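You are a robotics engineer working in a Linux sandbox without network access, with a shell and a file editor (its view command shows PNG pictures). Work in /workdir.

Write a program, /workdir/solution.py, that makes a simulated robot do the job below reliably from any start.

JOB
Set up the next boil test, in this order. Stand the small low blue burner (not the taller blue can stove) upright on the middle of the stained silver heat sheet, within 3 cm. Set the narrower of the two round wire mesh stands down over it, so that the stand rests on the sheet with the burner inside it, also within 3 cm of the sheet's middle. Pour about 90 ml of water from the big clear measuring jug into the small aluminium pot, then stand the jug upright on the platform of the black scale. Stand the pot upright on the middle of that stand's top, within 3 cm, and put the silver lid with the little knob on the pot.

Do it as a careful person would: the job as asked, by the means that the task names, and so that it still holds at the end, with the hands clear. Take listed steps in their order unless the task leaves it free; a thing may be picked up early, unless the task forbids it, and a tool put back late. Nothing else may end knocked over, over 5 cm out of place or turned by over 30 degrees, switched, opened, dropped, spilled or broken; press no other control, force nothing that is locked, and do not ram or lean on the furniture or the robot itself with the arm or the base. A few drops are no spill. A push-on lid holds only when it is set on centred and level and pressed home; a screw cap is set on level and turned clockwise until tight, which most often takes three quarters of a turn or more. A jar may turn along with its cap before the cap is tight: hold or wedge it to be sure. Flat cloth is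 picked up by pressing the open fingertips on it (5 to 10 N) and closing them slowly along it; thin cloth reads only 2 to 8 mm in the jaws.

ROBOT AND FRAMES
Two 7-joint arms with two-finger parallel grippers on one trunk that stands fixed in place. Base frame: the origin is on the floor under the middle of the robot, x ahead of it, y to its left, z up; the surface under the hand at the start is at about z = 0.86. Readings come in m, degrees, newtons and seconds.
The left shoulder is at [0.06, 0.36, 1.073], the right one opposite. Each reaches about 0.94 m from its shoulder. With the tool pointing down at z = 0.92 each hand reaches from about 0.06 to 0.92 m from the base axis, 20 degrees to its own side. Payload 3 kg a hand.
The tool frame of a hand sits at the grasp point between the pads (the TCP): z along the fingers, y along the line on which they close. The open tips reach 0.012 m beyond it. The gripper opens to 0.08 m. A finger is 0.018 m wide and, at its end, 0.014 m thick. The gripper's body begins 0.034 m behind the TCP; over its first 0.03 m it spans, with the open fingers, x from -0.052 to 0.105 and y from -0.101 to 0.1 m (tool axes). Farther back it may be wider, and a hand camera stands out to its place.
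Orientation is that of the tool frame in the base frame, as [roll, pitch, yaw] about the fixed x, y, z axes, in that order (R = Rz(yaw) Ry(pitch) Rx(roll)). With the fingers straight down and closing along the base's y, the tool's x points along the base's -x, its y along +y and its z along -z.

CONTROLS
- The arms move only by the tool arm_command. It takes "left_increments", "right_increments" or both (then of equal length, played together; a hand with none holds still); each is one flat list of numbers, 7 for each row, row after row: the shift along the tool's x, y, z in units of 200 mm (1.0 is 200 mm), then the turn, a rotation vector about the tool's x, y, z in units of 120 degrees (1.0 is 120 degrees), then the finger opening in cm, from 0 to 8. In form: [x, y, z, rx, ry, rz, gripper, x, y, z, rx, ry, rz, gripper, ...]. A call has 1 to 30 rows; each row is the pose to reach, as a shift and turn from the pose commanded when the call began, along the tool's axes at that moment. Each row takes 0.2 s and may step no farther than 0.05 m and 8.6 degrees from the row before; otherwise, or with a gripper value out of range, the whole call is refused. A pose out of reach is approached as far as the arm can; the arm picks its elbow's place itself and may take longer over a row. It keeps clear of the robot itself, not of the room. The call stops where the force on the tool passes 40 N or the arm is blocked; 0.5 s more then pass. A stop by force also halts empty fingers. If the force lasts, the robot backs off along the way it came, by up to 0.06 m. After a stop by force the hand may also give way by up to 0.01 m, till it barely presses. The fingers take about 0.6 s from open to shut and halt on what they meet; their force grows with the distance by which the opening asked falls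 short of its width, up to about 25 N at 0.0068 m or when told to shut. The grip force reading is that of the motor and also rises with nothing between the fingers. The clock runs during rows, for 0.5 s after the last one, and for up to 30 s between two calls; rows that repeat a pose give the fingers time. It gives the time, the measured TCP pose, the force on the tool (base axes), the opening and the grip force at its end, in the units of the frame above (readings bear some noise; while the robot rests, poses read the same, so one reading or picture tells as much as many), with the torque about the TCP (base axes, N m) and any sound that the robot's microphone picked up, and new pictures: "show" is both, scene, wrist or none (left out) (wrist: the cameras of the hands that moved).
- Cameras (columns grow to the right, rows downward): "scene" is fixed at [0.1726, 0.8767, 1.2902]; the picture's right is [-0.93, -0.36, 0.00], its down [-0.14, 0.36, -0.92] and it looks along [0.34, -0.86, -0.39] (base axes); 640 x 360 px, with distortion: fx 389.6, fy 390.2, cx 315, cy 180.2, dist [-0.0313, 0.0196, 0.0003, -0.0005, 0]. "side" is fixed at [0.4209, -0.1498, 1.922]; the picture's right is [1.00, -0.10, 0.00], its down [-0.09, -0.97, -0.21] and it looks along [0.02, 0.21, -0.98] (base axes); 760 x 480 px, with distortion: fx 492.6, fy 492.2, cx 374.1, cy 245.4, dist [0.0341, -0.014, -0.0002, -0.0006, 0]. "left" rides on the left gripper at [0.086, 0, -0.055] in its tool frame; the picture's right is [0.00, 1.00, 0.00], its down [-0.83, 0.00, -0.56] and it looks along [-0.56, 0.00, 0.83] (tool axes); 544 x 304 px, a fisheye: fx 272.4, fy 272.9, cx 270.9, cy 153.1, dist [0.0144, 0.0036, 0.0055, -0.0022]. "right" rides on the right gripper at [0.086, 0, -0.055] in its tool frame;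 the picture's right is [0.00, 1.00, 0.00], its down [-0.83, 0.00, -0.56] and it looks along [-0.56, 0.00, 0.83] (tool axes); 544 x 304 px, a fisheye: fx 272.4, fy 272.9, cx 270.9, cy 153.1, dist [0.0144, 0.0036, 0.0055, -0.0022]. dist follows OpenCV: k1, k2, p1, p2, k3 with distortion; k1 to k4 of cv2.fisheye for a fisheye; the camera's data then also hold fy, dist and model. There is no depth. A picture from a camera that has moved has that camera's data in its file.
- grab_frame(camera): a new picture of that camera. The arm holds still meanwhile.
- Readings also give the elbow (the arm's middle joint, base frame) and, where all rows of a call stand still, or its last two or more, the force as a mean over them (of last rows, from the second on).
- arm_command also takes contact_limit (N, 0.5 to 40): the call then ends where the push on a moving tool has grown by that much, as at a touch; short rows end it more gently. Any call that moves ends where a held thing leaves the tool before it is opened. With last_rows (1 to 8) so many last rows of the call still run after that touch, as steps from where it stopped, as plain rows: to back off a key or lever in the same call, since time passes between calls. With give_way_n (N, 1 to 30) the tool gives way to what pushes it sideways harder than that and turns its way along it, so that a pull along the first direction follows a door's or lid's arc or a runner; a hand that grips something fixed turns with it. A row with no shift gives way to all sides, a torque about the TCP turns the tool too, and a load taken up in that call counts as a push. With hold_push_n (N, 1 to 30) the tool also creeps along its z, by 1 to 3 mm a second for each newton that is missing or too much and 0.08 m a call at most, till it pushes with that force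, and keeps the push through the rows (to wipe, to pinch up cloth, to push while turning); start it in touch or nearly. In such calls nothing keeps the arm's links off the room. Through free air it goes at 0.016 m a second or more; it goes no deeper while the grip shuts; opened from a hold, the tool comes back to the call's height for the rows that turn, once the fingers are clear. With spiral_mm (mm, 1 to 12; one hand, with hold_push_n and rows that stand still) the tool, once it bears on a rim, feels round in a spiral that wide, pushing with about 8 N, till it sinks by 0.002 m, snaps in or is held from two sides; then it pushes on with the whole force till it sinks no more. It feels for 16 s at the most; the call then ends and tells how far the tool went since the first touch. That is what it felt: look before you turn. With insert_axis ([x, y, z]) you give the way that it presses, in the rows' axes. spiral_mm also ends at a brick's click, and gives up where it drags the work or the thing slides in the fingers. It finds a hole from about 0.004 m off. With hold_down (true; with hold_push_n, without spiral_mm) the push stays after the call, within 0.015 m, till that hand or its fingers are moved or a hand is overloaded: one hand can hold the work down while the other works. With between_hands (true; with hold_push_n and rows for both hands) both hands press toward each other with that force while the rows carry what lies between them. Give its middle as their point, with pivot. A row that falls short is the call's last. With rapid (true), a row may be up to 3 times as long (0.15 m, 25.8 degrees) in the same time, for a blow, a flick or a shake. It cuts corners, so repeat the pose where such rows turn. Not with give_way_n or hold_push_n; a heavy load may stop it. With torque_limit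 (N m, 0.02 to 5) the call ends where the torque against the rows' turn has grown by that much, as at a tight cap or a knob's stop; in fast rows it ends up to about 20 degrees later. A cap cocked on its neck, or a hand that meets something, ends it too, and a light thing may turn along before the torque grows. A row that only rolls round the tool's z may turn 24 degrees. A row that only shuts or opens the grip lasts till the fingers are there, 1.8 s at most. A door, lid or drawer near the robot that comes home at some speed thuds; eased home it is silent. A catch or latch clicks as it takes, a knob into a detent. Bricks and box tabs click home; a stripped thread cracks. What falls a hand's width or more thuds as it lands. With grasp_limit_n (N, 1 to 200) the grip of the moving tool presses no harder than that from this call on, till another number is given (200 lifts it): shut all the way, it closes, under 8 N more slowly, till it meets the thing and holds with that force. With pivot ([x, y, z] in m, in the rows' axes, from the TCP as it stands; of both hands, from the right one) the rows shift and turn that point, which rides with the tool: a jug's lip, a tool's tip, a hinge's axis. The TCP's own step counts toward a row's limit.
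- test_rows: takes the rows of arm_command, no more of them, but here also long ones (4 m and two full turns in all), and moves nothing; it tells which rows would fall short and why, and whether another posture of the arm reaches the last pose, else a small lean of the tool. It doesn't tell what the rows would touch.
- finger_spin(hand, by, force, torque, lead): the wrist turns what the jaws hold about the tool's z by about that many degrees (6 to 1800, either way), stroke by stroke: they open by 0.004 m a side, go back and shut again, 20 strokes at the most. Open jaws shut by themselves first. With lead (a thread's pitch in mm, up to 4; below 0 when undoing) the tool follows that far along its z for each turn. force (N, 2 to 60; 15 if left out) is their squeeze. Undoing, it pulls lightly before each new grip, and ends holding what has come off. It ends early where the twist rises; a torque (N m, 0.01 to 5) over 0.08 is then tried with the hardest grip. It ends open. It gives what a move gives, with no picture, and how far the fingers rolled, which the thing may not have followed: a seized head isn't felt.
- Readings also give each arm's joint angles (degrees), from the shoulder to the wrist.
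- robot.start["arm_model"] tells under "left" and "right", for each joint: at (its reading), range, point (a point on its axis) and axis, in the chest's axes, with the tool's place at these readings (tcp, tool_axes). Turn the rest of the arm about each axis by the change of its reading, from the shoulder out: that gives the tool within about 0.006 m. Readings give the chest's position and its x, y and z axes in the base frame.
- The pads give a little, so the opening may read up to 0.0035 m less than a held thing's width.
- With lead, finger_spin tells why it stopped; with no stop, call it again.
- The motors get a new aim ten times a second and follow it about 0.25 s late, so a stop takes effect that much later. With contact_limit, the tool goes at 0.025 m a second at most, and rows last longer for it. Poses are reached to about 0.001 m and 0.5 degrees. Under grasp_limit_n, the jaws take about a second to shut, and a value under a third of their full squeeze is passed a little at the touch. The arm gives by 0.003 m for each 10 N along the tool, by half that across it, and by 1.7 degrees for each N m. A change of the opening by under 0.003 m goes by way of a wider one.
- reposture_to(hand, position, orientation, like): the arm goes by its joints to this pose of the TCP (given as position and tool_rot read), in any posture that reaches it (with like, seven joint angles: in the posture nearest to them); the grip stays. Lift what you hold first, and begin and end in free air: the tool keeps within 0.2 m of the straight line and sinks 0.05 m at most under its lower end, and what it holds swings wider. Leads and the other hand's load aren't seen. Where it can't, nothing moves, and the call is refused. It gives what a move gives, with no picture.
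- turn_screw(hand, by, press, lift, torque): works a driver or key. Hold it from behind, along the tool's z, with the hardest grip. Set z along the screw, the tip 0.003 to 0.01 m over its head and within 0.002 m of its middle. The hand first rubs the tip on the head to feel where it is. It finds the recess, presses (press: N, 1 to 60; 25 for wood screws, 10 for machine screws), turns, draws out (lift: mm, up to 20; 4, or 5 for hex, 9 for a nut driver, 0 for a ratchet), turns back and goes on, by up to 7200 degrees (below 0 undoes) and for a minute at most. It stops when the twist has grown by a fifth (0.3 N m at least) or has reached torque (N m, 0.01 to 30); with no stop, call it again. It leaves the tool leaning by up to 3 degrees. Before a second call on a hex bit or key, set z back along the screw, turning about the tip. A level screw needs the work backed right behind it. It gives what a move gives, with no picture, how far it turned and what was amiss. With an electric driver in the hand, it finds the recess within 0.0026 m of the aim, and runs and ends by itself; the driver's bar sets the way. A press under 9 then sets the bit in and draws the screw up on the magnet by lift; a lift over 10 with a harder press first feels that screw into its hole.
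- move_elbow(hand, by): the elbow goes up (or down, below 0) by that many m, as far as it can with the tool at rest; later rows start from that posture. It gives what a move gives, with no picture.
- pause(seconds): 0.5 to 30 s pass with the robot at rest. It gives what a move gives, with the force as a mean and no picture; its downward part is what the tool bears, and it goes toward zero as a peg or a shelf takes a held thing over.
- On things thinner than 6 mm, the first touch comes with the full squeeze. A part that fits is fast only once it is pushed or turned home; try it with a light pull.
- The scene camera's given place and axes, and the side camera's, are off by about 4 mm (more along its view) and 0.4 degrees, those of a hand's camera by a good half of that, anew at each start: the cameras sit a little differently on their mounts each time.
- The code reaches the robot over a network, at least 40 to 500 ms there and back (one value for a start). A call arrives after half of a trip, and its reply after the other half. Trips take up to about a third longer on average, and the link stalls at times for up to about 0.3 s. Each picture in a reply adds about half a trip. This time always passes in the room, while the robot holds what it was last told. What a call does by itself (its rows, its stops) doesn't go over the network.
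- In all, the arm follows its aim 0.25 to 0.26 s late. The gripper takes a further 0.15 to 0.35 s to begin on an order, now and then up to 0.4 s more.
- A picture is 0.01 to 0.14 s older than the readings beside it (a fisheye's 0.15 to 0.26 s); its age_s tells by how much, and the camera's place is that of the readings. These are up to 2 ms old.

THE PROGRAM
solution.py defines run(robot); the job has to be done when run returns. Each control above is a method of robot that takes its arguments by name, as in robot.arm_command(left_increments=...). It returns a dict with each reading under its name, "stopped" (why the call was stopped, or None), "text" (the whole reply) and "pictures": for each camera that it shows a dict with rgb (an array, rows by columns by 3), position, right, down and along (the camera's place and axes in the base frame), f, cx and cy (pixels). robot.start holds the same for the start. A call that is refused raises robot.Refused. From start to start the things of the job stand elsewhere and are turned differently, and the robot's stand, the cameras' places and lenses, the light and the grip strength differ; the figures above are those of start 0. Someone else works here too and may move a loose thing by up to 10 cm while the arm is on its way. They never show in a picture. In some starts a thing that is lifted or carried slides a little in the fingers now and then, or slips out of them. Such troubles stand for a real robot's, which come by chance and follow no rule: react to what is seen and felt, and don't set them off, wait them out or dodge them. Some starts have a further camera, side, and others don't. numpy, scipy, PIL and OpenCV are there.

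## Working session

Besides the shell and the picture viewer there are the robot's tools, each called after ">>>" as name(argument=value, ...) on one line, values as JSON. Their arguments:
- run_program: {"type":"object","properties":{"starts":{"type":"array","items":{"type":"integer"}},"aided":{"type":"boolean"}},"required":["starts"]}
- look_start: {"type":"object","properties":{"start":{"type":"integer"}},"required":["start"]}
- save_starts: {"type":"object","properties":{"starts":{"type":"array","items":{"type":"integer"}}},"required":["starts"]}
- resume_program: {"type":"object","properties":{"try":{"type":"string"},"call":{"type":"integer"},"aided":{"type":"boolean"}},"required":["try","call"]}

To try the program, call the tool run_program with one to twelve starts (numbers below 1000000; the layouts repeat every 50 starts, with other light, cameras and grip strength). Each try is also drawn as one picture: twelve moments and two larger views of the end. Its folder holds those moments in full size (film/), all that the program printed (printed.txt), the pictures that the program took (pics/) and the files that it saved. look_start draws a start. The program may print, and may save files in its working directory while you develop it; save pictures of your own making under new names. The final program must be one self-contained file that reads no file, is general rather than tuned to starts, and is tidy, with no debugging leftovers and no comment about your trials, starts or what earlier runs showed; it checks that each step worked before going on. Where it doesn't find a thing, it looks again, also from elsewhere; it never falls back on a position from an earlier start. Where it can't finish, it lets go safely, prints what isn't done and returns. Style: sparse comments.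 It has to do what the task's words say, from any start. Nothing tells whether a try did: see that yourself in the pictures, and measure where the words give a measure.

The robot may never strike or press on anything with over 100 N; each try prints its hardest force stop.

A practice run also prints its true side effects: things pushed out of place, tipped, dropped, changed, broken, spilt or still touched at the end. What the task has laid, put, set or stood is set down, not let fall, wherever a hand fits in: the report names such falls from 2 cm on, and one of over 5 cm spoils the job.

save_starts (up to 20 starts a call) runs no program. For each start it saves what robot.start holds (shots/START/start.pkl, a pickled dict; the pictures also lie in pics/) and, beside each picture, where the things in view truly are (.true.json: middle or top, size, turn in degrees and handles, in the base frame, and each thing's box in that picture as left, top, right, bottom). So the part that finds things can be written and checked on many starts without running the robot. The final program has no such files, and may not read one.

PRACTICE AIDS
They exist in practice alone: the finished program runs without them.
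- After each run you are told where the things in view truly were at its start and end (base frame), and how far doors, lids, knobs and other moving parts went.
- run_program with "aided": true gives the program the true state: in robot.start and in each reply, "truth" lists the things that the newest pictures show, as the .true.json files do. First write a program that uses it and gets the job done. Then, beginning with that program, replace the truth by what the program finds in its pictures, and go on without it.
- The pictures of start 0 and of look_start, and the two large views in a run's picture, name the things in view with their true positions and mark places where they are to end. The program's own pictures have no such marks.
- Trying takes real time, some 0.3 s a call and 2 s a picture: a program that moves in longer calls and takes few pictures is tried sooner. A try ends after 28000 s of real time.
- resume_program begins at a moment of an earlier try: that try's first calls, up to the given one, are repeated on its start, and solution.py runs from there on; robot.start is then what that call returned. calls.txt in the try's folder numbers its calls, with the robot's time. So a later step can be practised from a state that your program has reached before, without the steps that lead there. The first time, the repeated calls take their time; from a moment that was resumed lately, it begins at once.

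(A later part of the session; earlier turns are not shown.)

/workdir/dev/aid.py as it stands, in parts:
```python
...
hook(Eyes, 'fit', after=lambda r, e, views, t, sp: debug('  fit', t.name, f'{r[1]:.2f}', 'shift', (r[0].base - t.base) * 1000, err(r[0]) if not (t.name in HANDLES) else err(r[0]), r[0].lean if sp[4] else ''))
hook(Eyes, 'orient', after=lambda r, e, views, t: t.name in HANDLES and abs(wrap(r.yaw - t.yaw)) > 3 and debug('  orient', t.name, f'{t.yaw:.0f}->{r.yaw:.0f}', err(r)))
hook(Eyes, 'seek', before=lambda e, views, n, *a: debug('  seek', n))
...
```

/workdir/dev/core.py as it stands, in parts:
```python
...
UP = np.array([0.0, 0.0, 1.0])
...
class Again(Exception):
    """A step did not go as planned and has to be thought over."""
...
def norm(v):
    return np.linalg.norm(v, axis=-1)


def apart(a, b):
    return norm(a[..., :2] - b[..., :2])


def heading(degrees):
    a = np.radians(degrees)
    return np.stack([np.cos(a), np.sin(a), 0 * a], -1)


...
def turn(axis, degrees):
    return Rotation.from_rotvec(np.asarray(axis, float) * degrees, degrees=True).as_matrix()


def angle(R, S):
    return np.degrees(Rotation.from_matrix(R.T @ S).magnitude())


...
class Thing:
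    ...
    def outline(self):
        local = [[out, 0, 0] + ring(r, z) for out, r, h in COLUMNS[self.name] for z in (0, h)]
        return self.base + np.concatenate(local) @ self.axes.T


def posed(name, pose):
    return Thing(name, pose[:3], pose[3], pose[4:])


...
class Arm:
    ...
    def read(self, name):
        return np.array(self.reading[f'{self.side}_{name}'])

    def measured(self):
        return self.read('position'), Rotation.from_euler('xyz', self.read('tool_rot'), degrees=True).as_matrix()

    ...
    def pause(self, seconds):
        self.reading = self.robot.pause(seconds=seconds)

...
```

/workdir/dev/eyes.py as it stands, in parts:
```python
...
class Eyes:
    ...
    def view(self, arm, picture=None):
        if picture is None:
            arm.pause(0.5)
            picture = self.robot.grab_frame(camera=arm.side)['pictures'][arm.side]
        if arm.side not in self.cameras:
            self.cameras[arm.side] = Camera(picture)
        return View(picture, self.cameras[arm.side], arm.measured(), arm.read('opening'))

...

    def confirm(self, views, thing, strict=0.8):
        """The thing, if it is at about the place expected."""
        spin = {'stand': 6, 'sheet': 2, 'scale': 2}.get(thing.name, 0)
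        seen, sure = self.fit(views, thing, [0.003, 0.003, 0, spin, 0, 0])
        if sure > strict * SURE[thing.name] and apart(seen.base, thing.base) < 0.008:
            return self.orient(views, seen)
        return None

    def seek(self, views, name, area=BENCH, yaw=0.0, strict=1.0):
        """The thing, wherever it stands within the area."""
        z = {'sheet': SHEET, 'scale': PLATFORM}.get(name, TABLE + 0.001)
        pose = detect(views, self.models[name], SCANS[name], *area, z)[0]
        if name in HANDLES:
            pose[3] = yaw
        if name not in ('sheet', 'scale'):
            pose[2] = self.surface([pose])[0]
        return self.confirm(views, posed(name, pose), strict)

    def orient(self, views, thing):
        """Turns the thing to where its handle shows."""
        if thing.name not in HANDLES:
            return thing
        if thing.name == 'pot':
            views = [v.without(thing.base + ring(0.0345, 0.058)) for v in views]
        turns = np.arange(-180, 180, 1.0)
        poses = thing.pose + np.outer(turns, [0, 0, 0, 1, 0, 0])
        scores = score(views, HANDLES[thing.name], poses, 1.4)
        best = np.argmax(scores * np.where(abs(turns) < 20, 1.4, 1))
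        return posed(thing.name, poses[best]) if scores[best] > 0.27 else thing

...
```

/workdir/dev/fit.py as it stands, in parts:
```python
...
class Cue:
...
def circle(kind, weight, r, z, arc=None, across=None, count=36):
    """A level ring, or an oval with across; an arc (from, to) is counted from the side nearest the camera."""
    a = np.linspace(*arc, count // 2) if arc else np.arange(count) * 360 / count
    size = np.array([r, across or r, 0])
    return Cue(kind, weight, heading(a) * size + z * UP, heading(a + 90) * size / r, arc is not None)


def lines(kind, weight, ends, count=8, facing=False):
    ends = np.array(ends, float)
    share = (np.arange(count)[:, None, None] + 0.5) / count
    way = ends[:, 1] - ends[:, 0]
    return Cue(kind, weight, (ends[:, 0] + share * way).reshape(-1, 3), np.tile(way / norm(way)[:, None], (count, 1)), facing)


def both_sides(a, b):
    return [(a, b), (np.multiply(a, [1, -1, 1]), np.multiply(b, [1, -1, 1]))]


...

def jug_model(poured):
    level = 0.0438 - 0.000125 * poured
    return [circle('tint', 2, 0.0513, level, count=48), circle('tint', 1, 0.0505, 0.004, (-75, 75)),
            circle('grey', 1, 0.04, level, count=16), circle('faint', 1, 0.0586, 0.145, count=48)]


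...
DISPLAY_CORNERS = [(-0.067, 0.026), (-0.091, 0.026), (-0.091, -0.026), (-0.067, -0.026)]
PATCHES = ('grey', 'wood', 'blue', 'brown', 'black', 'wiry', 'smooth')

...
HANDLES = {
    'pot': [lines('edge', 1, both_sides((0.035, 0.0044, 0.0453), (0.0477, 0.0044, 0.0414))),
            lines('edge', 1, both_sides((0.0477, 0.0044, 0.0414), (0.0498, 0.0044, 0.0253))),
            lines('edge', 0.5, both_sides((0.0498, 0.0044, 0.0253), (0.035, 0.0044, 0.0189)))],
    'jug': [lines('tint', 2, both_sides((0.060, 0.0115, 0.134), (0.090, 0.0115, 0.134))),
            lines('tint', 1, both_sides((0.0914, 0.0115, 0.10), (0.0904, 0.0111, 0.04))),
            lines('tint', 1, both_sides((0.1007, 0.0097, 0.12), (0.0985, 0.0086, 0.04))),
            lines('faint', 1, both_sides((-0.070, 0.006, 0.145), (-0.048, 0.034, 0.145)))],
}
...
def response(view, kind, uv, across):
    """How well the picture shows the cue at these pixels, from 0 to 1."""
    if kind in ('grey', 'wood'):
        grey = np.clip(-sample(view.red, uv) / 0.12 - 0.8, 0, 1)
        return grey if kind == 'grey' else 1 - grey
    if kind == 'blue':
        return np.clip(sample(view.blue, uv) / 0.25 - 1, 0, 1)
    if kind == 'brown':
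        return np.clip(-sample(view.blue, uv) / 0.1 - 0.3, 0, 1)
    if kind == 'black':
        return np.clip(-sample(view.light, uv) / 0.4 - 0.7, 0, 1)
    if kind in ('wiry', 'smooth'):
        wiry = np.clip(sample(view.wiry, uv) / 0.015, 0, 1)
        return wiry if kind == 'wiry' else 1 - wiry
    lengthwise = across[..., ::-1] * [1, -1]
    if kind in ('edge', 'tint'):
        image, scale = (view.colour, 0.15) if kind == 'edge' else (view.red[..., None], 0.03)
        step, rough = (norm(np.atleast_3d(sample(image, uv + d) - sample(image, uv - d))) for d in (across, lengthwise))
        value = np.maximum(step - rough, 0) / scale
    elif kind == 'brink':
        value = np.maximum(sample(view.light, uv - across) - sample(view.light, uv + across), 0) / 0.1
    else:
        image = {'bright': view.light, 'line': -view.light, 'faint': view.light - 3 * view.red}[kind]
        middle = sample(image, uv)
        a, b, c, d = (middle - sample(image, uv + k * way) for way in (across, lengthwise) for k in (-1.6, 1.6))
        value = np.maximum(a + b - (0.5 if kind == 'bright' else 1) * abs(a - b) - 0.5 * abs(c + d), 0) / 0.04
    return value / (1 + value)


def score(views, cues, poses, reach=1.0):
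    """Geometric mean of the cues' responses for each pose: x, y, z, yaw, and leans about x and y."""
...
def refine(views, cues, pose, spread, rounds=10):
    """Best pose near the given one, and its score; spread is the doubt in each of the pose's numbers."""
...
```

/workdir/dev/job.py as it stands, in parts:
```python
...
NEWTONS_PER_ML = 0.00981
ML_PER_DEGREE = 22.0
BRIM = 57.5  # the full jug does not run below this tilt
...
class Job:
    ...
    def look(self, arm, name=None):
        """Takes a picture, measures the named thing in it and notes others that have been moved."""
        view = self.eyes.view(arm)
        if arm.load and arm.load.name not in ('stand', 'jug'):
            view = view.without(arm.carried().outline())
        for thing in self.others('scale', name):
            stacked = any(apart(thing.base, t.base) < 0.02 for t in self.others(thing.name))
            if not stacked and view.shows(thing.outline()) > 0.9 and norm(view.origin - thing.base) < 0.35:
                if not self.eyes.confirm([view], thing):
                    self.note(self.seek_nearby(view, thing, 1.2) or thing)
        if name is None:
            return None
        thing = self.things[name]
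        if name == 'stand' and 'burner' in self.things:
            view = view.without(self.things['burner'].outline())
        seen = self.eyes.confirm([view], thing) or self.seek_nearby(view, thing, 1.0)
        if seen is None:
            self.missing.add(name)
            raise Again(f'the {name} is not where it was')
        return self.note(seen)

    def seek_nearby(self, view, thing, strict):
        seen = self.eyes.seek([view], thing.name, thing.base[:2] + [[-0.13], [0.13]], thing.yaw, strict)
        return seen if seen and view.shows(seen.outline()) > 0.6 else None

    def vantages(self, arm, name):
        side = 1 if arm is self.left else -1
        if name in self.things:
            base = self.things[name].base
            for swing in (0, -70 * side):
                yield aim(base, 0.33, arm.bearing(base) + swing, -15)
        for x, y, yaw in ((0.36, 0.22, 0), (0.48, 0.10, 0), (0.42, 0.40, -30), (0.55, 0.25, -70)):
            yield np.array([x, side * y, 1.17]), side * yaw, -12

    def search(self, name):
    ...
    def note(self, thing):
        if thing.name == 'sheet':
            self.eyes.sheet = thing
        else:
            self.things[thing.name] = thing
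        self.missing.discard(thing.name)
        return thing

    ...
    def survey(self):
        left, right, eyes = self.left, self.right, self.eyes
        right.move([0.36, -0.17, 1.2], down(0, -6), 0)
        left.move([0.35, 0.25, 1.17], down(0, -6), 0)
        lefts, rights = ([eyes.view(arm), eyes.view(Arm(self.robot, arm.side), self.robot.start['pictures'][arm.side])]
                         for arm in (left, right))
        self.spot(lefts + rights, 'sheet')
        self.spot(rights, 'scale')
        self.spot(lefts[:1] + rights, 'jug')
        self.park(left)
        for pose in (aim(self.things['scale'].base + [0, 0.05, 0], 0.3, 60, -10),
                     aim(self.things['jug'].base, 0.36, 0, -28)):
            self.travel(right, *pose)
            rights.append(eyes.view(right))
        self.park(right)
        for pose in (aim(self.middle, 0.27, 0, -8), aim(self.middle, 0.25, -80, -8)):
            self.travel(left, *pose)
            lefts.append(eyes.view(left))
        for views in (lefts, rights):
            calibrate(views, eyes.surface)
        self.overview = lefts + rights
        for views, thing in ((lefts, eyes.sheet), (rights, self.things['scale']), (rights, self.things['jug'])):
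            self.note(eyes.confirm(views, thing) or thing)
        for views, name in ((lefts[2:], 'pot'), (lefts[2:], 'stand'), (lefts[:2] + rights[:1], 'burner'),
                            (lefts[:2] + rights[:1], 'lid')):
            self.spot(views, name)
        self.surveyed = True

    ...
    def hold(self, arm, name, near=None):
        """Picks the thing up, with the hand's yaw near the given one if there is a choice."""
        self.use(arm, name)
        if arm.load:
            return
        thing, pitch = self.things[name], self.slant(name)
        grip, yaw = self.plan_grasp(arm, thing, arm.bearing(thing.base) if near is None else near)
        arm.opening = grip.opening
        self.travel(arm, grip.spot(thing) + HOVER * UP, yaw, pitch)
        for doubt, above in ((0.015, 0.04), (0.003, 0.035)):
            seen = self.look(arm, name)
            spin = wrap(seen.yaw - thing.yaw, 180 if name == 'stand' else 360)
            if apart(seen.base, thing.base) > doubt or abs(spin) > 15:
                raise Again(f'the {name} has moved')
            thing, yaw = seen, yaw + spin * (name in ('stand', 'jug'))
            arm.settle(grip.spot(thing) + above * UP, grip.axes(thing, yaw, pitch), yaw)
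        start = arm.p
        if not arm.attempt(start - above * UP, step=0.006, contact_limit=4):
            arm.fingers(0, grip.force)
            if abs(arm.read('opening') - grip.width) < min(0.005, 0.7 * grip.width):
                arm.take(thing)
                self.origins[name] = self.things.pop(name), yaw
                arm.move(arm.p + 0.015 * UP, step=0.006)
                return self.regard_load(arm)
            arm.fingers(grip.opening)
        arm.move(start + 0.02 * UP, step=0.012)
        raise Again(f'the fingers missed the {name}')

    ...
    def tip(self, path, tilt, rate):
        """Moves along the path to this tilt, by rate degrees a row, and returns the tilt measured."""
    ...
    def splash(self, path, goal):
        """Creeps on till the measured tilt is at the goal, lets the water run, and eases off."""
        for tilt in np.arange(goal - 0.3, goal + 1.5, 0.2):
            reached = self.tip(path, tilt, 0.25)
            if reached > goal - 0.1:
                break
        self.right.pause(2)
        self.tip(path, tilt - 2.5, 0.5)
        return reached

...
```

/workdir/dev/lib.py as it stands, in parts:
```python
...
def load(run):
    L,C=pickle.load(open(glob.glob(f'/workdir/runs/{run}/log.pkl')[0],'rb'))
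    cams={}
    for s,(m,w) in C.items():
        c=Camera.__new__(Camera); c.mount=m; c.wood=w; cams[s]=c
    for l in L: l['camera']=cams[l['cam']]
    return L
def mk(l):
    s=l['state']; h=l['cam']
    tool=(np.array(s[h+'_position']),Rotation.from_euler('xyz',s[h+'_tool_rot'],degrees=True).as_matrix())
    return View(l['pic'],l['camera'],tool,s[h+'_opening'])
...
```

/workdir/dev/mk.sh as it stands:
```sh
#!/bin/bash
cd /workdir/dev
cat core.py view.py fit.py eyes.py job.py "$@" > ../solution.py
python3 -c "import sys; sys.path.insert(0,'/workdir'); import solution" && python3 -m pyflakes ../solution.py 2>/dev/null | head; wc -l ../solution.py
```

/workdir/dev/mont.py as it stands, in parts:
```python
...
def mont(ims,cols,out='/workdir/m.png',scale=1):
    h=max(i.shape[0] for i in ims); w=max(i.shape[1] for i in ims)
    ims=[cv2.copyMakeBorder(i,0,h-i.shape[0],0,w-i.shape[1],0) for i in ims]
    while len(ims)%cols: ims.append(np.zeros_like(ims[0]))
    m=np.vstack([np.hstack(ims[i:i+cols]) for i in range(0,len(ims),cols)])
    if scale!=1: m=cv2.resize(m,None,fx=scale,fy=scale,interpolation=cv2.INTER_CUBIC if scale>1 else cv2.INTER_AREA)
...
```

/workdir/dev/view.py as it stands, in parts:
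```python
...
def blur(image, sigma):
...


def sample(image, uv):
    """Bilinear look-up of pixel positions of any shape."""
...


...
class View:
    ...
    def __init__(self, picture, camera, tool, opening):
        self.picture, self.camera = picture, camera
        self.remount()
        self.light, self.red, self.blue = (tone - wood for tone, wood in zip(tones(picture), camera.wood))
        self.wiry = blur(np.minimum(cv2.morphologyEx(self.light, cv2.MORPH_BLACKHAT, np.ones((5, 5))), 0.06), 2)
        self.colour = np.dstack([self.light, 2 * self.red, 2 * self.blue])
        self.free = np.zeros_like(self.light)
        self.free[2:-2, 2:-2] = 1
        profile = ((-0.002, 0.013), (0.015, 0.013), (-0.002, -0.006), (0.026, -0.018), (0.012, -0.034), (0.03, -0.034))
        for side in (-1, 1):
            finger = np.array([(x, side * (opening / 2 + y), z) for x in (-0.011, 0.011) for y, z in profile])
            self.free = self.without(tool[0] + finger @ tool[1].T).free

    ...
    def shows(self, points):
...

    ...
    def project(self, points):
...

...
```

View /workdir/m.png

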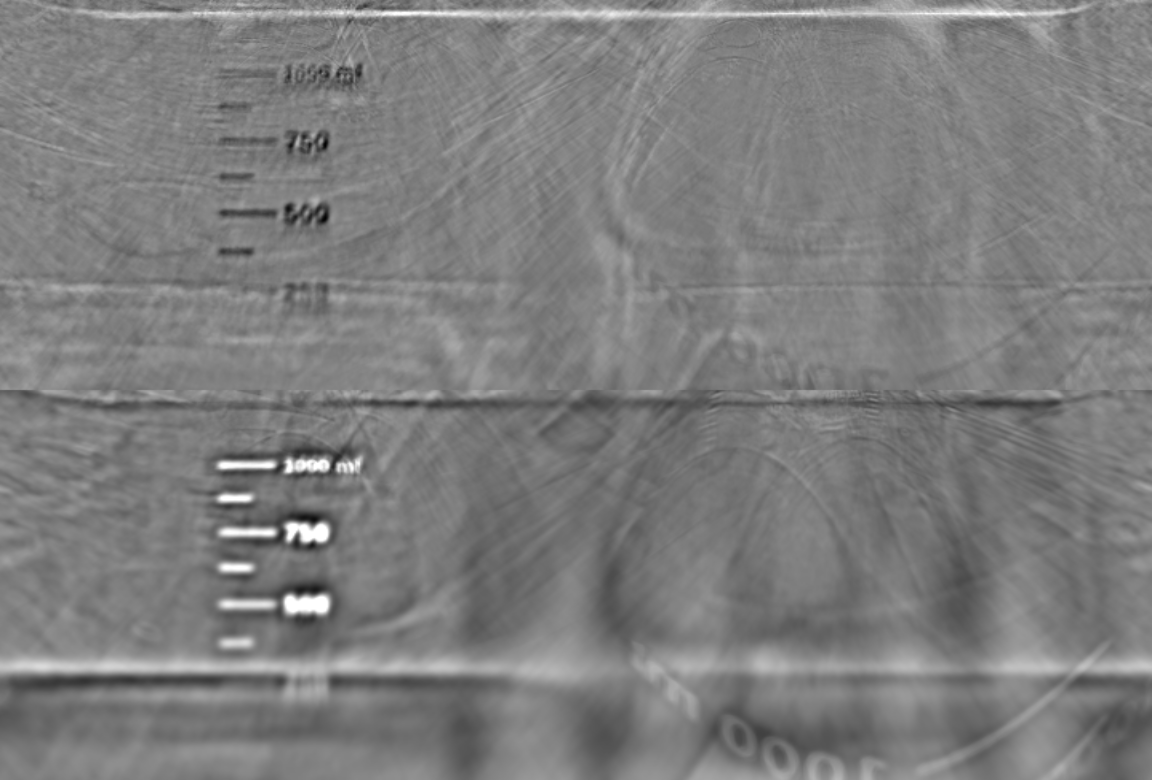

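```bash
cd /workdir/dev; python3 - <<'EOF'
s=open('view.py').read()
s=s.replace("        self.colour = np.dstack","        self.ink = self.red - blur(self.red, 2.5)\n        self.colour = np.dstack")
open('view.py','w').write(s)
s=open('fit.py').read()
s=s.replace("""def jug_model(poured):""",'''def graduations(*marks):
    """Level strokes on the jug's wall: (height, from, to), in degrees from its handle."""
    points = [(0.0503 + 0.058 * z) * heading(np.arange(start, end, 2.0)) + z * UP for z, start, end in marks]
    return Cue('ink', 1.5, np.concatenate(points))


def jug_model(poured):''')
s=s.replace("PATCHES = ('grey', 'wood', 'blue', 'brown', 'black', 'wiry', 'smooth')","PATCHES = ('grey', 'wood', 'blue', 'brown', 'black', 'ink', 'wiry', 'smooth')")
s=s.replace("""    if kind in ('wiry', 'smooth'):""","""    if kind == 'ink':
        return np.clip(sample(view.ink, uv) / 0.02, 0, 1)
    if kind in ('wiry', 'smooth'):""")
open('fit.py','w').write(s)
EOF
cat > p14.py <<'EOF'
from lib import *
D=pickle.load(open('/tmp/jugs.pkl','rb'))
G=[graduations((0.1212,-111,-93),(0.095,-111,-93),(0.0677,-111,-93)),graduations((0.1085,-111,-100),(0.0815,-111,-100),(0.0527,-111,-100)),graduations((0.1212,-90,-67),(0.095,-90,-77),(0.0677,-90,-77))]
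H=HANDLES['jug'][:4]
turns=np.arange(-180,180,1.0)
res=[]
for d in D:
    v=mk(d['l']); p,s=refine([v],jug_model(d['l']['water']),d['tp'],[.001,.001,0,0,0,0],6); p[3]=d['tp'][3]
    P=p+np.outer(turns,[0,0,0,1,0,0])
    d['sc']=np.array([score([v],[c],P,1.4) for c in H+G]); d['p']=p
pickle.dump([{k:d[k] for k in d if k!='l'} for d in D],open('/tmp/jugsc.pkl','wb'))
EOF
python3 p14.py; cat > p15.py <<'EOF'
import pickle,numpy as np
D=pickle.load(open('/tmp/jugsc.pkl','rb')); turns=np.arange(-180,180,1.0)
for name,w in (('handle',[2,1,1,1,0,0,0]),('ink',[0,0,0,0,1,1,1]),('both',[2,1,1,1,1.5,1.5,1.5]),('both2',[1,.5,.5,1,1.5,1.5,1.5])):
    w=np.array(w,float)/sum(w)
    for grp,f in (('far',lambda d:d['dist']>0.3),('near',lambda d:d['dist']<=0.3 and not d['held']),('held',lambda d:d['dist']<=0.3 and d['held'])):
        E=[];M=[];S=[]
        for d in D:
            if not f(d): continue
            s=np.exp(w@np.log(d['sc'])); near=abs(turns)<15
            E.append(turns[np.argmax(np.where(near,s,0))]); M.append(s[near].max()/s[abs(turns)>30].max()); S.append(s[near].max())
        E,M,S=map(np.array,(E,M,S))
        print(name,grp,len(E),'wrong',(M<1).sum(),'margin p0/10/50',np.round(np.percentile(M,[0,10,50]),2),'score',np.round(np.percentile(S,[0,10,50]),2),'err med %.1f |e| p90 %.0f max %.0f'%(np.median(E),np.percentile(abs(E),90),abs(E).max()))
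EOF
python3 p15.py
```

```text
handle far 57 wrong 13 margin p0/10/50 [0.47 0.82 1.89] score [0.15 0.21 0.38] err med 0.0 |e| p90 2 max 9
handle near 47 wrong 5 margin p0/10/50 [0.59 0.99 1.55] score [0.13 0.2  0.31] err med 0.0 |e| p90 2 max 12
handle held 42 wrong 34 margin p0/10/50 [0.48 0.64 0.79] score [0.14 0.14 0.16] err med -2.5 |e| p90 14 max 14
ink far 57 wrong 36 margin p0/10/50 [0.31 0.37 0.88] score [0.09 0.14 0.24] err med -1.0 |e| p90 14 max 14
ink near 47 wrong 7 margin p0/10/50 [0.39 0.82 2.59] score [0.1  0.18 0.69] err med 0.0 |e| p90 8 max 14
ink held 42 wrong 8 margin p0/10/50 [0.28 0.62 1.83] score [0.1  0.24 0.73] err med 0.0 |e| p90 11 max 14
both far 57 wrong 14 margin p0/10/50 [0.51 0.7  1.5 ] score [0.11 0.19 0.29] err med 0.0 |e| p90 3 max 12
both near 47 wrong 3 margin p0/10/50 [0.69 1.2  2.22] score [0.17 0.21 0.44] err med 0.0 |e| p90 1 max 2
both held 42 wrong 7 margin p0/10/50 [0.41 0.86 1.4 ] score [0.11 0.2  0.29] err med 0.0 |e| p90 5 max 13
both2 far 57 wrong 17 margin p0/10/50 [0.48 0.62 1.29] score [0.11 0.18 0.27] err med 0.0 |e| p90 5 max 14
both2 near 47 wrong 5 margin p0/10/50 [0.68 1.08 2.26] score [0.14 0.19 0.48] err med 0.0 |e| p90 1 max 2
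both2 held 42 wrong 7 margin p0/10/50 [0.36 0.76 1.51] score [0.1  0.21 0.36] err med 0.0 |e| p90 5 max 14
```

```bash
cd /workdir/dev; cat > p16.py <<'EOF'
from lib import *
D=pickle.load(open('/tmp/jugs.pkl','rb')); S=pickle.load(open('/tmp/jugsc.pkl','rb')); turns=np.arange(-180,180,1.0)
out=[]
for d,e in zip(D,S):
    if d['dist']>0.3: continue
    s=np.exp(np.log(e['sc'][4:]).mean(0)); near=abs(turns)<15; m=s[near].max()/s[abs(turns)>30].max()
    if m<1 and len(out)<12:
        v=mk(d['l']); im=np.clip(d['l']['pic']['rgb'][...,::-1]*1.5,0,255).astype(np.uint8).copy()
        g=graduations((0.1212,-113,-112),(0.095,-113,-112),(0.0677,-113,-112)).points
        for yaw,col in ((0,(0,255,0)),(turns[np.argmax(s)],(255,0,0))):
            for p in v.project(e['p'][:3]+g@turn(UP,e['p'][3]+yaw).T): cv2.circle(im,(int(p[0]),int(p[1])),2,col,-1)
        cv2.putText(im,f"{d['run'][:12]} {d['tag'][:16]} {s[near].max():.2f} {s.max():.2f}",(3,20),0,0.7,(0,255,255),2); out.append(im)
mont(out,3,scale=0.7)
EOF
python3 p16.py
```

```text
(no output)
```

View /workdir/m.png

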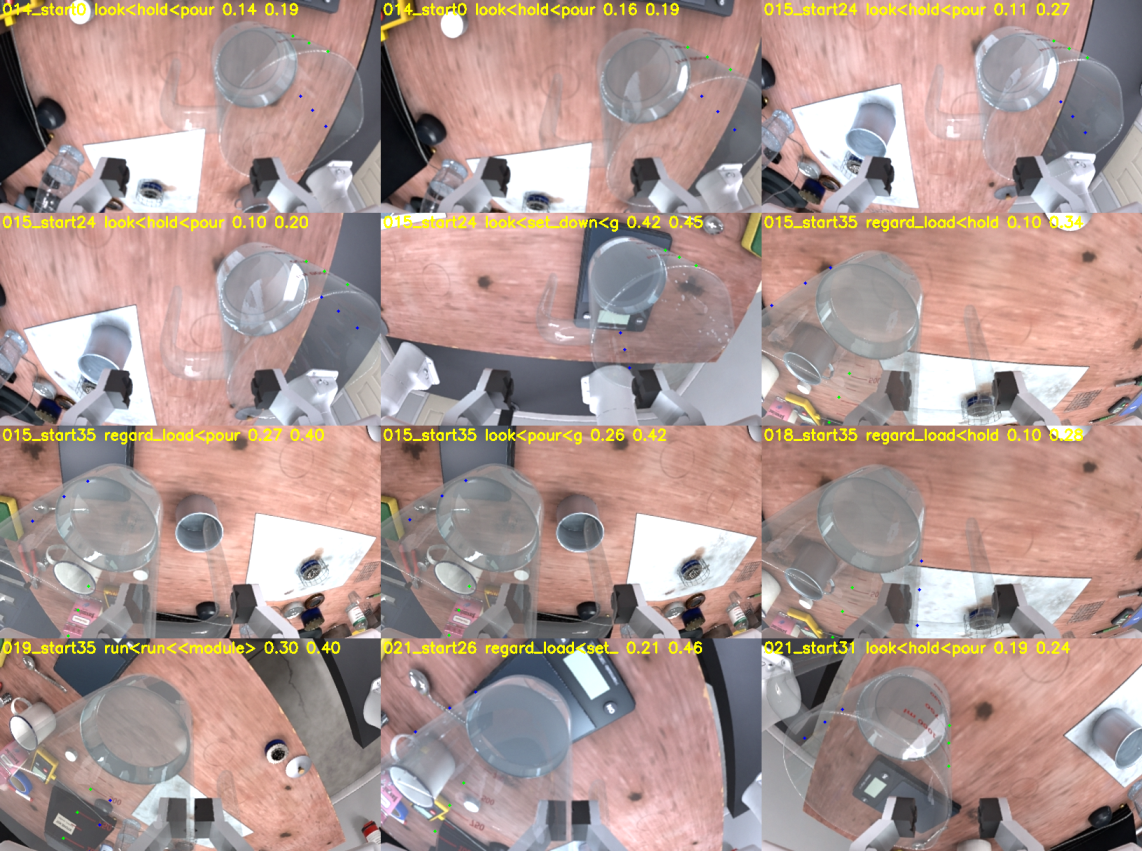

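```bash
cd /workdir/dev; cat > p17.py <<'EOF'
from lib import *
import collections
D=pickle.load(open('/tmp/jugs.pkl','rb')); S=pickle.load(open('/tmp/jugsc.pkl','rb')); turns=np.arange(-180,180,1.0)
G=[graduations((0.1212,-111,-93),(0.095,-111,-93),(0.0677,-111,-93),(0.1085,-111,-100),(0.0815,-111,-100),(0.0527,-111,-100)),graduations((0.1212,-90,-67),(0.095,-90,-77),(0.0677,-90,-77))]
H=HANDLES['jug'][:4]
sets=collections.defaultdict(list)
for d,e in zip(D,S):
    d['p']=e['p']
    if 'surv' in d['tag']: sets[d['run'],'survey'].append(d)
    elif d['tag'].startswith('look<hold'): sets[d['run'],'hover',d['i']].append(d)
    elif d['tag'].startswith('search'): sets[d['run'],'search'].append(d)
R={}
for key,ds in sets.items():
    views=[mk(d['l']) for d in ds]; p=refine(views,jug_model(0),ds[0]['tp'],[.001,.001,0,0,0,0],6)[0]; p[3]=ds[0]['tp'][3]
    P=p+np.outer(turns,[0,0,0,1,0,0]); r={}
    r['spout']=score(views,H[3:],P,1.4); r['ink']=np.array([score(views,[g],P,1.4) for g in G])
    for k in (0,0.1,0.2,0.35):
        vs=[]
        for v in views:
            w=copy(v); w.colour=np.dstack([5*v.red,5*k*v.light]); vs.append(w)
        r[k]=np.array([score(vs,[replace(c,kind='edge')],P,1.4) for c in H[:3]])
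    R[key]=r
pickle.dump(R,open('/tmp/R.pkl','wb'))
EOF
python3 p17.py; cat > p18.py <<'EOF'
import pickle,numpy as np
R=pickle.load(open('/tmp/R.pkl','rb')); turns=np.arange(-180,180,1.0)
for k in (0,0.1,0.2,0.35):
  for ws,wi in ((1,0),(1,1),(2,1),(2,1.5)):
    line=f'k{k} spout{ws} ink{wi}: '
    for grp in ('survey','search','hover'):
        M=[];S=[]
        for key,r in R.items():
            if key[1]!=grp: continue
            s=np.exp((np.array([2,1,1])@np.log(r[k])+ws*np.log(r['spout'])+wi*np.log(r['ink']).sum(0))/(4+ws+2*wi)); near=abs(turns)<8
            M.append(s[near].max()/s[abs(turns)>20].max()); S.append(s[near].max())
        line+=f"{grp}{len(M)} {np.round(np.sort(M)[:3],2)} med {np.median(M):.2f} smin {min(S):.2f} | "
    print(line)
EOF
python3 p18.py
```

```text
k0 spout1 ink0: survey18 [1.47 1.86 2.  ] med 2.40 smin 0.29 | search1 [2.38] med 2.38 smin 0.40 | hover33 [0.59 0.6  0.72] med 1.38 smin 0.13 | 
k0 spout1 ink1: survey18 [1.5  1.64 1.69] med 2.18 smin 0.29 | search1 [2.35] med 2.35 smin 0.42 | hover33 [1.12 1.18 1.19] med 1.84 smin 0.20 | 
k0 spout2 ink1: survey18 [1.57 1.67 1.69] med 2.25 smin 0.30 | search1 [2.4] med 2.40 smin 0.40 | hover33 [1.01 1.08 1.22] med 1.83 smin 0.18 | 
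k0 spout2 ink1.5: survey18 [1.53 1.55 1.57] med 2.12 smin 0.28 | search1 [2.38] med 2.38 smin 0.41 | hover33 [1.04 1.16 1.21] med 1.79 smin 0.21 | 
k0.1 spout1 ink0: survey18 [1.81 1.84 1.98] med 2.43 smin 0.36 | search1 [2.27] med 2.27 smin 0.40 | hover33 [0.67 0.68 0.73] med 1.40 smin 0.15 | 
k0.1 spout1 ink1: survey18 [1.63 1.67 1.74] med 2.14 smin 0.29 | search1 [2.37] med 2.37 smin 0.42 | hover33 [1.09 1.19 1.29] med 1.81 smin 0.23 | 
k0.1 spout2 ink1: survey18 [1.71 1.72 1.79] med 2.19 smin 0.30 | search1 [2.42] med 2.42 smin 0.40 | hover33 [1.09 1.19 1.22] med 1.85 smin 0.19 | 
k0.1 spout2 ink1.5: survey18 [1.55 1.6  1.76] med 2.08 smin 0.28 | search1 [2.39] med 2.39 smin 0.41 | hover33 [1.02 1.15 1.21] med 1.88 smin 0.21 | 
k0.2 spout1 ink0: survey18 [1.78 1.88 2.02] med 2.40 smin 0.37 | search1 [2.22] med 2.22 smin 0.40 | hover33 [0.76 0.8  0.81] med 1.46 smin 0.17 | 
k0.2 spout1 ink1: survey18 [1.58 1.62 1.81] med 2.04 smin 0.30 | search1 [2.32] med 2.32 smin 0.42 | hover33 [1.06 1.18 1.31] med 1.80 smin 0.23 | 
k0.2 spout2 ink1: survey18 [1.62 1.68 1.83] med 2.10 smin 0.30 | search1 [2.34] med 2.34 smin 0.40 | hover33 [1.17 1.17 1.25] med 1.84 smin 0.20 | 
k0.2 spout2 ink1.5: survey18 [1.51 1.54 1.81] med 1.98 smin 0.28 | search1 [2.35] med 2.35 smin 0.41 | hover33 [1.   1.14 1.21] med 1.93 smin 0.21 | 
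k0.35 spout1 ink0: survey18 [1.67 1.71 1.9 ] med 2.15 smin 0.37 | search1 [2.04] med 2.04 smin 0.41 | hover33 [0.85 0.88 0.88] med 1.40 smin 0.19 | 
k0.35 spout1 ink1: survey18 [1.48 1.53 1.73] med 1.89 smin 0.30 | search1 [2.22] med 2.22 smin 0.43 | hover33 [1.04 1.11 1.26] med 1.77 smin 0.23 | 
k0.35 spout2 ink1: survey18 [1.51 1.57 1.76] med 1.97 smin 0.31 | search1 [2.21] med 2.21 smin 0.41 | hover33 [1.15 1.17 1.18] med 1.77 smin 0.22 | 
k0.35 spout2 ink1.5: survey18 [1.42 1.47 1.75] med 1.89 smin 0.29 | search1 [2.25] med 2.25 smin 0.41 | hover33 [0.99 1.08 1.2 ] med 1.87 smin 0.22 | 
```

```bash
cd /workdir/dev; python3 - <<'EOF'
def edit(f,*pairs):
    s=open(f).read()
    for a,b in pairs:
        assert s.count(a)==1,(f,a,s.count(a))
        s=s.replace(a,b)
    open(f,'w').write(s)
edit('view.py',("        self.colour = np.dstack([self.light, 2 * self.red, 2 * self.blue])\n","        self.colour = np.dstack([self.light, 2 * self.red, 2 * self.blue]) / 0.15\n        self.haze = np.dstack([0.15 * self.light, self.red]) / 0.03\n"))
edit('fit.py',("return Cue('ink', 1.5, ","return Cue('ink', 1, "),
("""    if kind in ('edge', 'tint'):
        image, scale = (view.colour, 0.15) if kind == 'edge' else (view.red[..., None], 0.03)
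""","""    if kind in ('edge', 'haze', 'tint'):
        image = view.red / 0.03 if kind == 'tint' else view.haze if kind == 'haze' else view.colour
"""),("np.maximum(step - rough, 0) / scale","np.maximum(step - rough, 0)"),
("[lines('tint', 2, both_sides((0.060","[lines('haze', 2, both_sides((0.060"),("lines('tint', 1, both_sides((0.0914","lines('haze', 1, both_sides((0.0914"),("lines('tint', 1, both_sides((0.1007","lines('haze', 1, both_sides((0.1007"),
("(-0.048, 0.034, 0.145)))],","""(-0.048, 0.034, 0.145))),
            graduations(*((z, -111, -93) for z in (0.0677, 0.095, 0.1212)),
                        *((z, -111, -100) for z in (0.0527, 0.0815, 0.1085))),
            graduations((0.0677, -90, -77), (0.095, -90, -77), (0.1212, -90, -67))],"""))
edit('view.py',("self.haze = np.dstack([0.15 * self.light, self.red]) / 0.03\n","self.haze = np.dstack([0.15 * self.light, self.red]) / 0.03\n        self.tint = self.red / 0.03\n"))
edit('fit.py',("image = view.red / 0.03 if kind == 'tint' else view.haze if kind == 'haze' else view.colour","image = {'edge': view.colour, 'haze': view.haze, 'tint': view.tint}[kind]"))
EOF
cat > p19.py <<'EOF'
from lib import *
for run in sys.argv[1:]:
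    C=pickle.load(open(f'/workdir/runs/{run}/calls.pkl','rb')); out=[]; last=None
    for i,(k,kw,r) in enumerate(C):
        if k=='grab_frame' or 'right_position' not in r or r['right_opening']>0.01: continue
        pos=np.array(r['right_position']); R=Rotation.from_euler('xyz',r['right_tool_rot'],degrees=True).as_matrix()
        j=[x for x in r.get('truth') or [] if x['name']=='water jug']
        if not j: continue
        c=(R.T@(np.array(j[0]['centre'])-pos))*1000; T=np.degrees(np.arccos(np.clip(-R[2,2],-1,1)))
        if last is None or norm(c-last)>1.7: out.append(f"t{r['time']:.0f} T{T:.0f} op{r['right_opening']*1000:.1f} {np.round(c).astype(int)} tilt{j[0]['tilt']}"); last=c
        if k=='pause' and kw['seconds']==30: out.append(f"{(4.505+r['right_mean force'][2])/0.00981:.0f}")
        if k=='pause' and kw['seconds']==2: out.append(f"T{T:.1f}/{j[0]['tilt']}")
    print(run,' '.join(out))
EOF
python3 p19.py 021_start{8,26,35,31}
```

```text
021_start8 t226 T4 op3.1 [-8 41 44] tilt0 1 -3 1 T58.4/61 27 29 T61.6/65 t447 T59 op3.1 [-7 41 45] tilt62 87 82
021_start26 t292 T4 op2.7 [-10 -40  45] tilt0 2 2 3 T58.7/62 33 31 T61.4/64 81 84 T62.2/65 106 100
021_start35 t237 T4 op2.9 [ -8 -40  47] tilt0 -6 1 -5 T58.8/62 36 31 T61.0/64 82 73 T61.6/64 87 89
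021_start31 t252 T4 op2.9 [ 12 -61  47] tilt0 t254 T4 op2.9 [ 13 -60  60] tilt0 2 -3 5 t367 T54 op2.9 [ 16 -60  59] tilt56 T58.7/60 -1 -4 T63.0/64 3 -4 T67.3/68 63 61 t593 T69 op2.9 [ 18 -61  60] tilt70 T68.7/70 89 87
```

```bash
cd /workdir/dev; python3 - <<'EOF'
from lib import *
for run in ('021_start26','021_start35','021_start8'):
    C=pickle.load(open(f'/workdir/runs/{run}/calls.pkl','rb')); out=[]; R0=None
    for i,(k,kw,r) in enumerate(C):
        if k=='grab_frame' or 'right_position' not in r or r['right_opening']>0.01: continue
        R=Rotation.from_euler('xyz',r['right_tool_rot'],degrees=True).as_matrix()
        if k=='pause' and kw['seconds']==30 and R0 is None: R0=R
        if R0 is not None and angle(R0,R)>55: out.append(f"{k[0]}{angle(R0,R):.2f}")
    print(run,' '.join(out))
EOF
```

```text
021_start26 a57.62 a61.38 a61.68 p61.68 a59.39 p59.39 p59.39 a64.09 a64.09 a64.42 p64.42 a62.24 p62.24 p62.24 a64.62 a64.53 a64.87 p65.14 a62.51 p62.60 p62.60
021_start35 a57.37 a61.32 a61.48 p61.57 a58.86 p58.95 p58.95 a63.62 a63.90 p63.82 a61.43 p61.43 p61.43 a64.20 a64.09 a64.37 p64.37 a62.24 p62.32 p62.32
021_start8 a57.38 a61.49 p61.41 a59.07 p59.07 p59.07 a64.15 a64.15 a64.59 p64.62 a62.04 p62.04 p62.04
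```

```bash
cd /workdir/dev; cat > ed.py <<'EOF'
def edit(f,*pairs):
    s=open(f).read()
    for a,b in pairs:
        assert s.count(a)==1,(f,a,s.count(a))
        s=s.replace(a,b)
    open(f,'w').write(s)
def cut(f,a,b,new):
    s=open(f).read(); i=s.index(a); j=s.index(b,i); open(f,'w').write(s[:i]+new+s[j:])
EOF
python3 - <<'EOF'
from ed import *
edit('eyes.py',("def confirm(self, views, thing, strict=0.8):","def confirm(self, views, thing, strict=0.8, trust=1.4):"),
("return self.orient(views, seen)","return self.orient(views, seen, trust)"),
("return self.confirm(views, posed(name, pose), strict)","return self.confirm(views, posed(name, pose), strict, trust=1)"),
('''    def orient(self, views, thing):
        """Turns the thing to where its handle shows."""''','''    def orient(self, views, thing, trust):
        """Turns the thing to where its handle shows; trust favours the heading that it is thought to have."""'''),
("np.where(abs(turns) < 20, 1.4, 1))","np.where(abs(turns) < 20, trust, 1))"),
("if scores[best] > 0.27 else thing","if scores[best] > (0.27 if thing.name == 'pot' else 0.2) else thing"))
edit('job.py',("ML_PER_DEGREE = 22.0","ML_PER_DEGREE = 19.5"),
("self.note(eyes.confirm(views, thing) or thing)","self.note(eyes.confirm(views, thing, trust=1) or thing)"),
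("""                if not self.eyes.confirm([view], thing):
                    self.note(self.seek_nearby(view, thing, 1.2) or thing)
""","""                if not self.eyes.confirm([view], thing):
                    self.relocate(view, thing, 1.2)
"""),
("""        seen = self.eyes.confirm([view], thing) or self.seek_nearby(view, thing, 1.0)
        if seen is None:
            self.missing.add(name)
            raise Again(f'the {name} is not where it was')
        return self.note(seen)

    def seek_nearby(self, view, thing, strict):
        seen = self.eyes.seek([view], thing.name, thing.base[:2] + [[-0.13], [0.13]], thing.yaw, strict)
        return seen if seen and view.shows(seen.outline()) > 0.6 else None
""","""        seen = self.eyes.confirm([view], thing)
        if seen:
            self.note(seen)
        elif not self.relocate(view, thing, 1.0):
            self.missing.add(name)
        if name in self.missing:
            raise Again(f'the {name} is not where it was')
        return self.things[name]

    def relocate(self, view, thing, strict):
        \"\"\"Finds a thing near where it was; to tell which way the jug now points takes more views than this one.\"\"\"
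        seen = self.eyes.seek([view], thing.name, thing.base[:2] + [[-0.13], [0.13]], thing.yaw, strict)
        if seen is None or view.shows(seen.outline()) < 0.6:
            return False
        self.note(seen)
        if thing.name == 'jug':
            self.missing.add('jug')
        return True
"""),
("""            if apart(seen.base, thing.base) > doubt or abs(spin) > 15:
""","""            if abs(spin) > 15 and name == 'jug':
                self.missing.add(name)
            if apart(seen.base, thing.base) > doubt or abs(spin) > 15:
"""),
("""            reached = self.tip(path, tilt, 0.25)
            if reached > goal - 0.1:
                break
        self.right.pause(2)
""","""            if self.tip(path, tilt, 0.25) > goal - 0.15:
                break
        self.right.pause(2)
        reached = angle(path[0][1], self.right.measured()[1])
"""))
edit('aid.py',("after=lambda r, e, views, t: t.name in HANDLES","after=lambda r, e, views, t, trust: t.name in HANDLES"))
EOF
./mk.sh aid.py
```

```text
1286 ../solution.py
```

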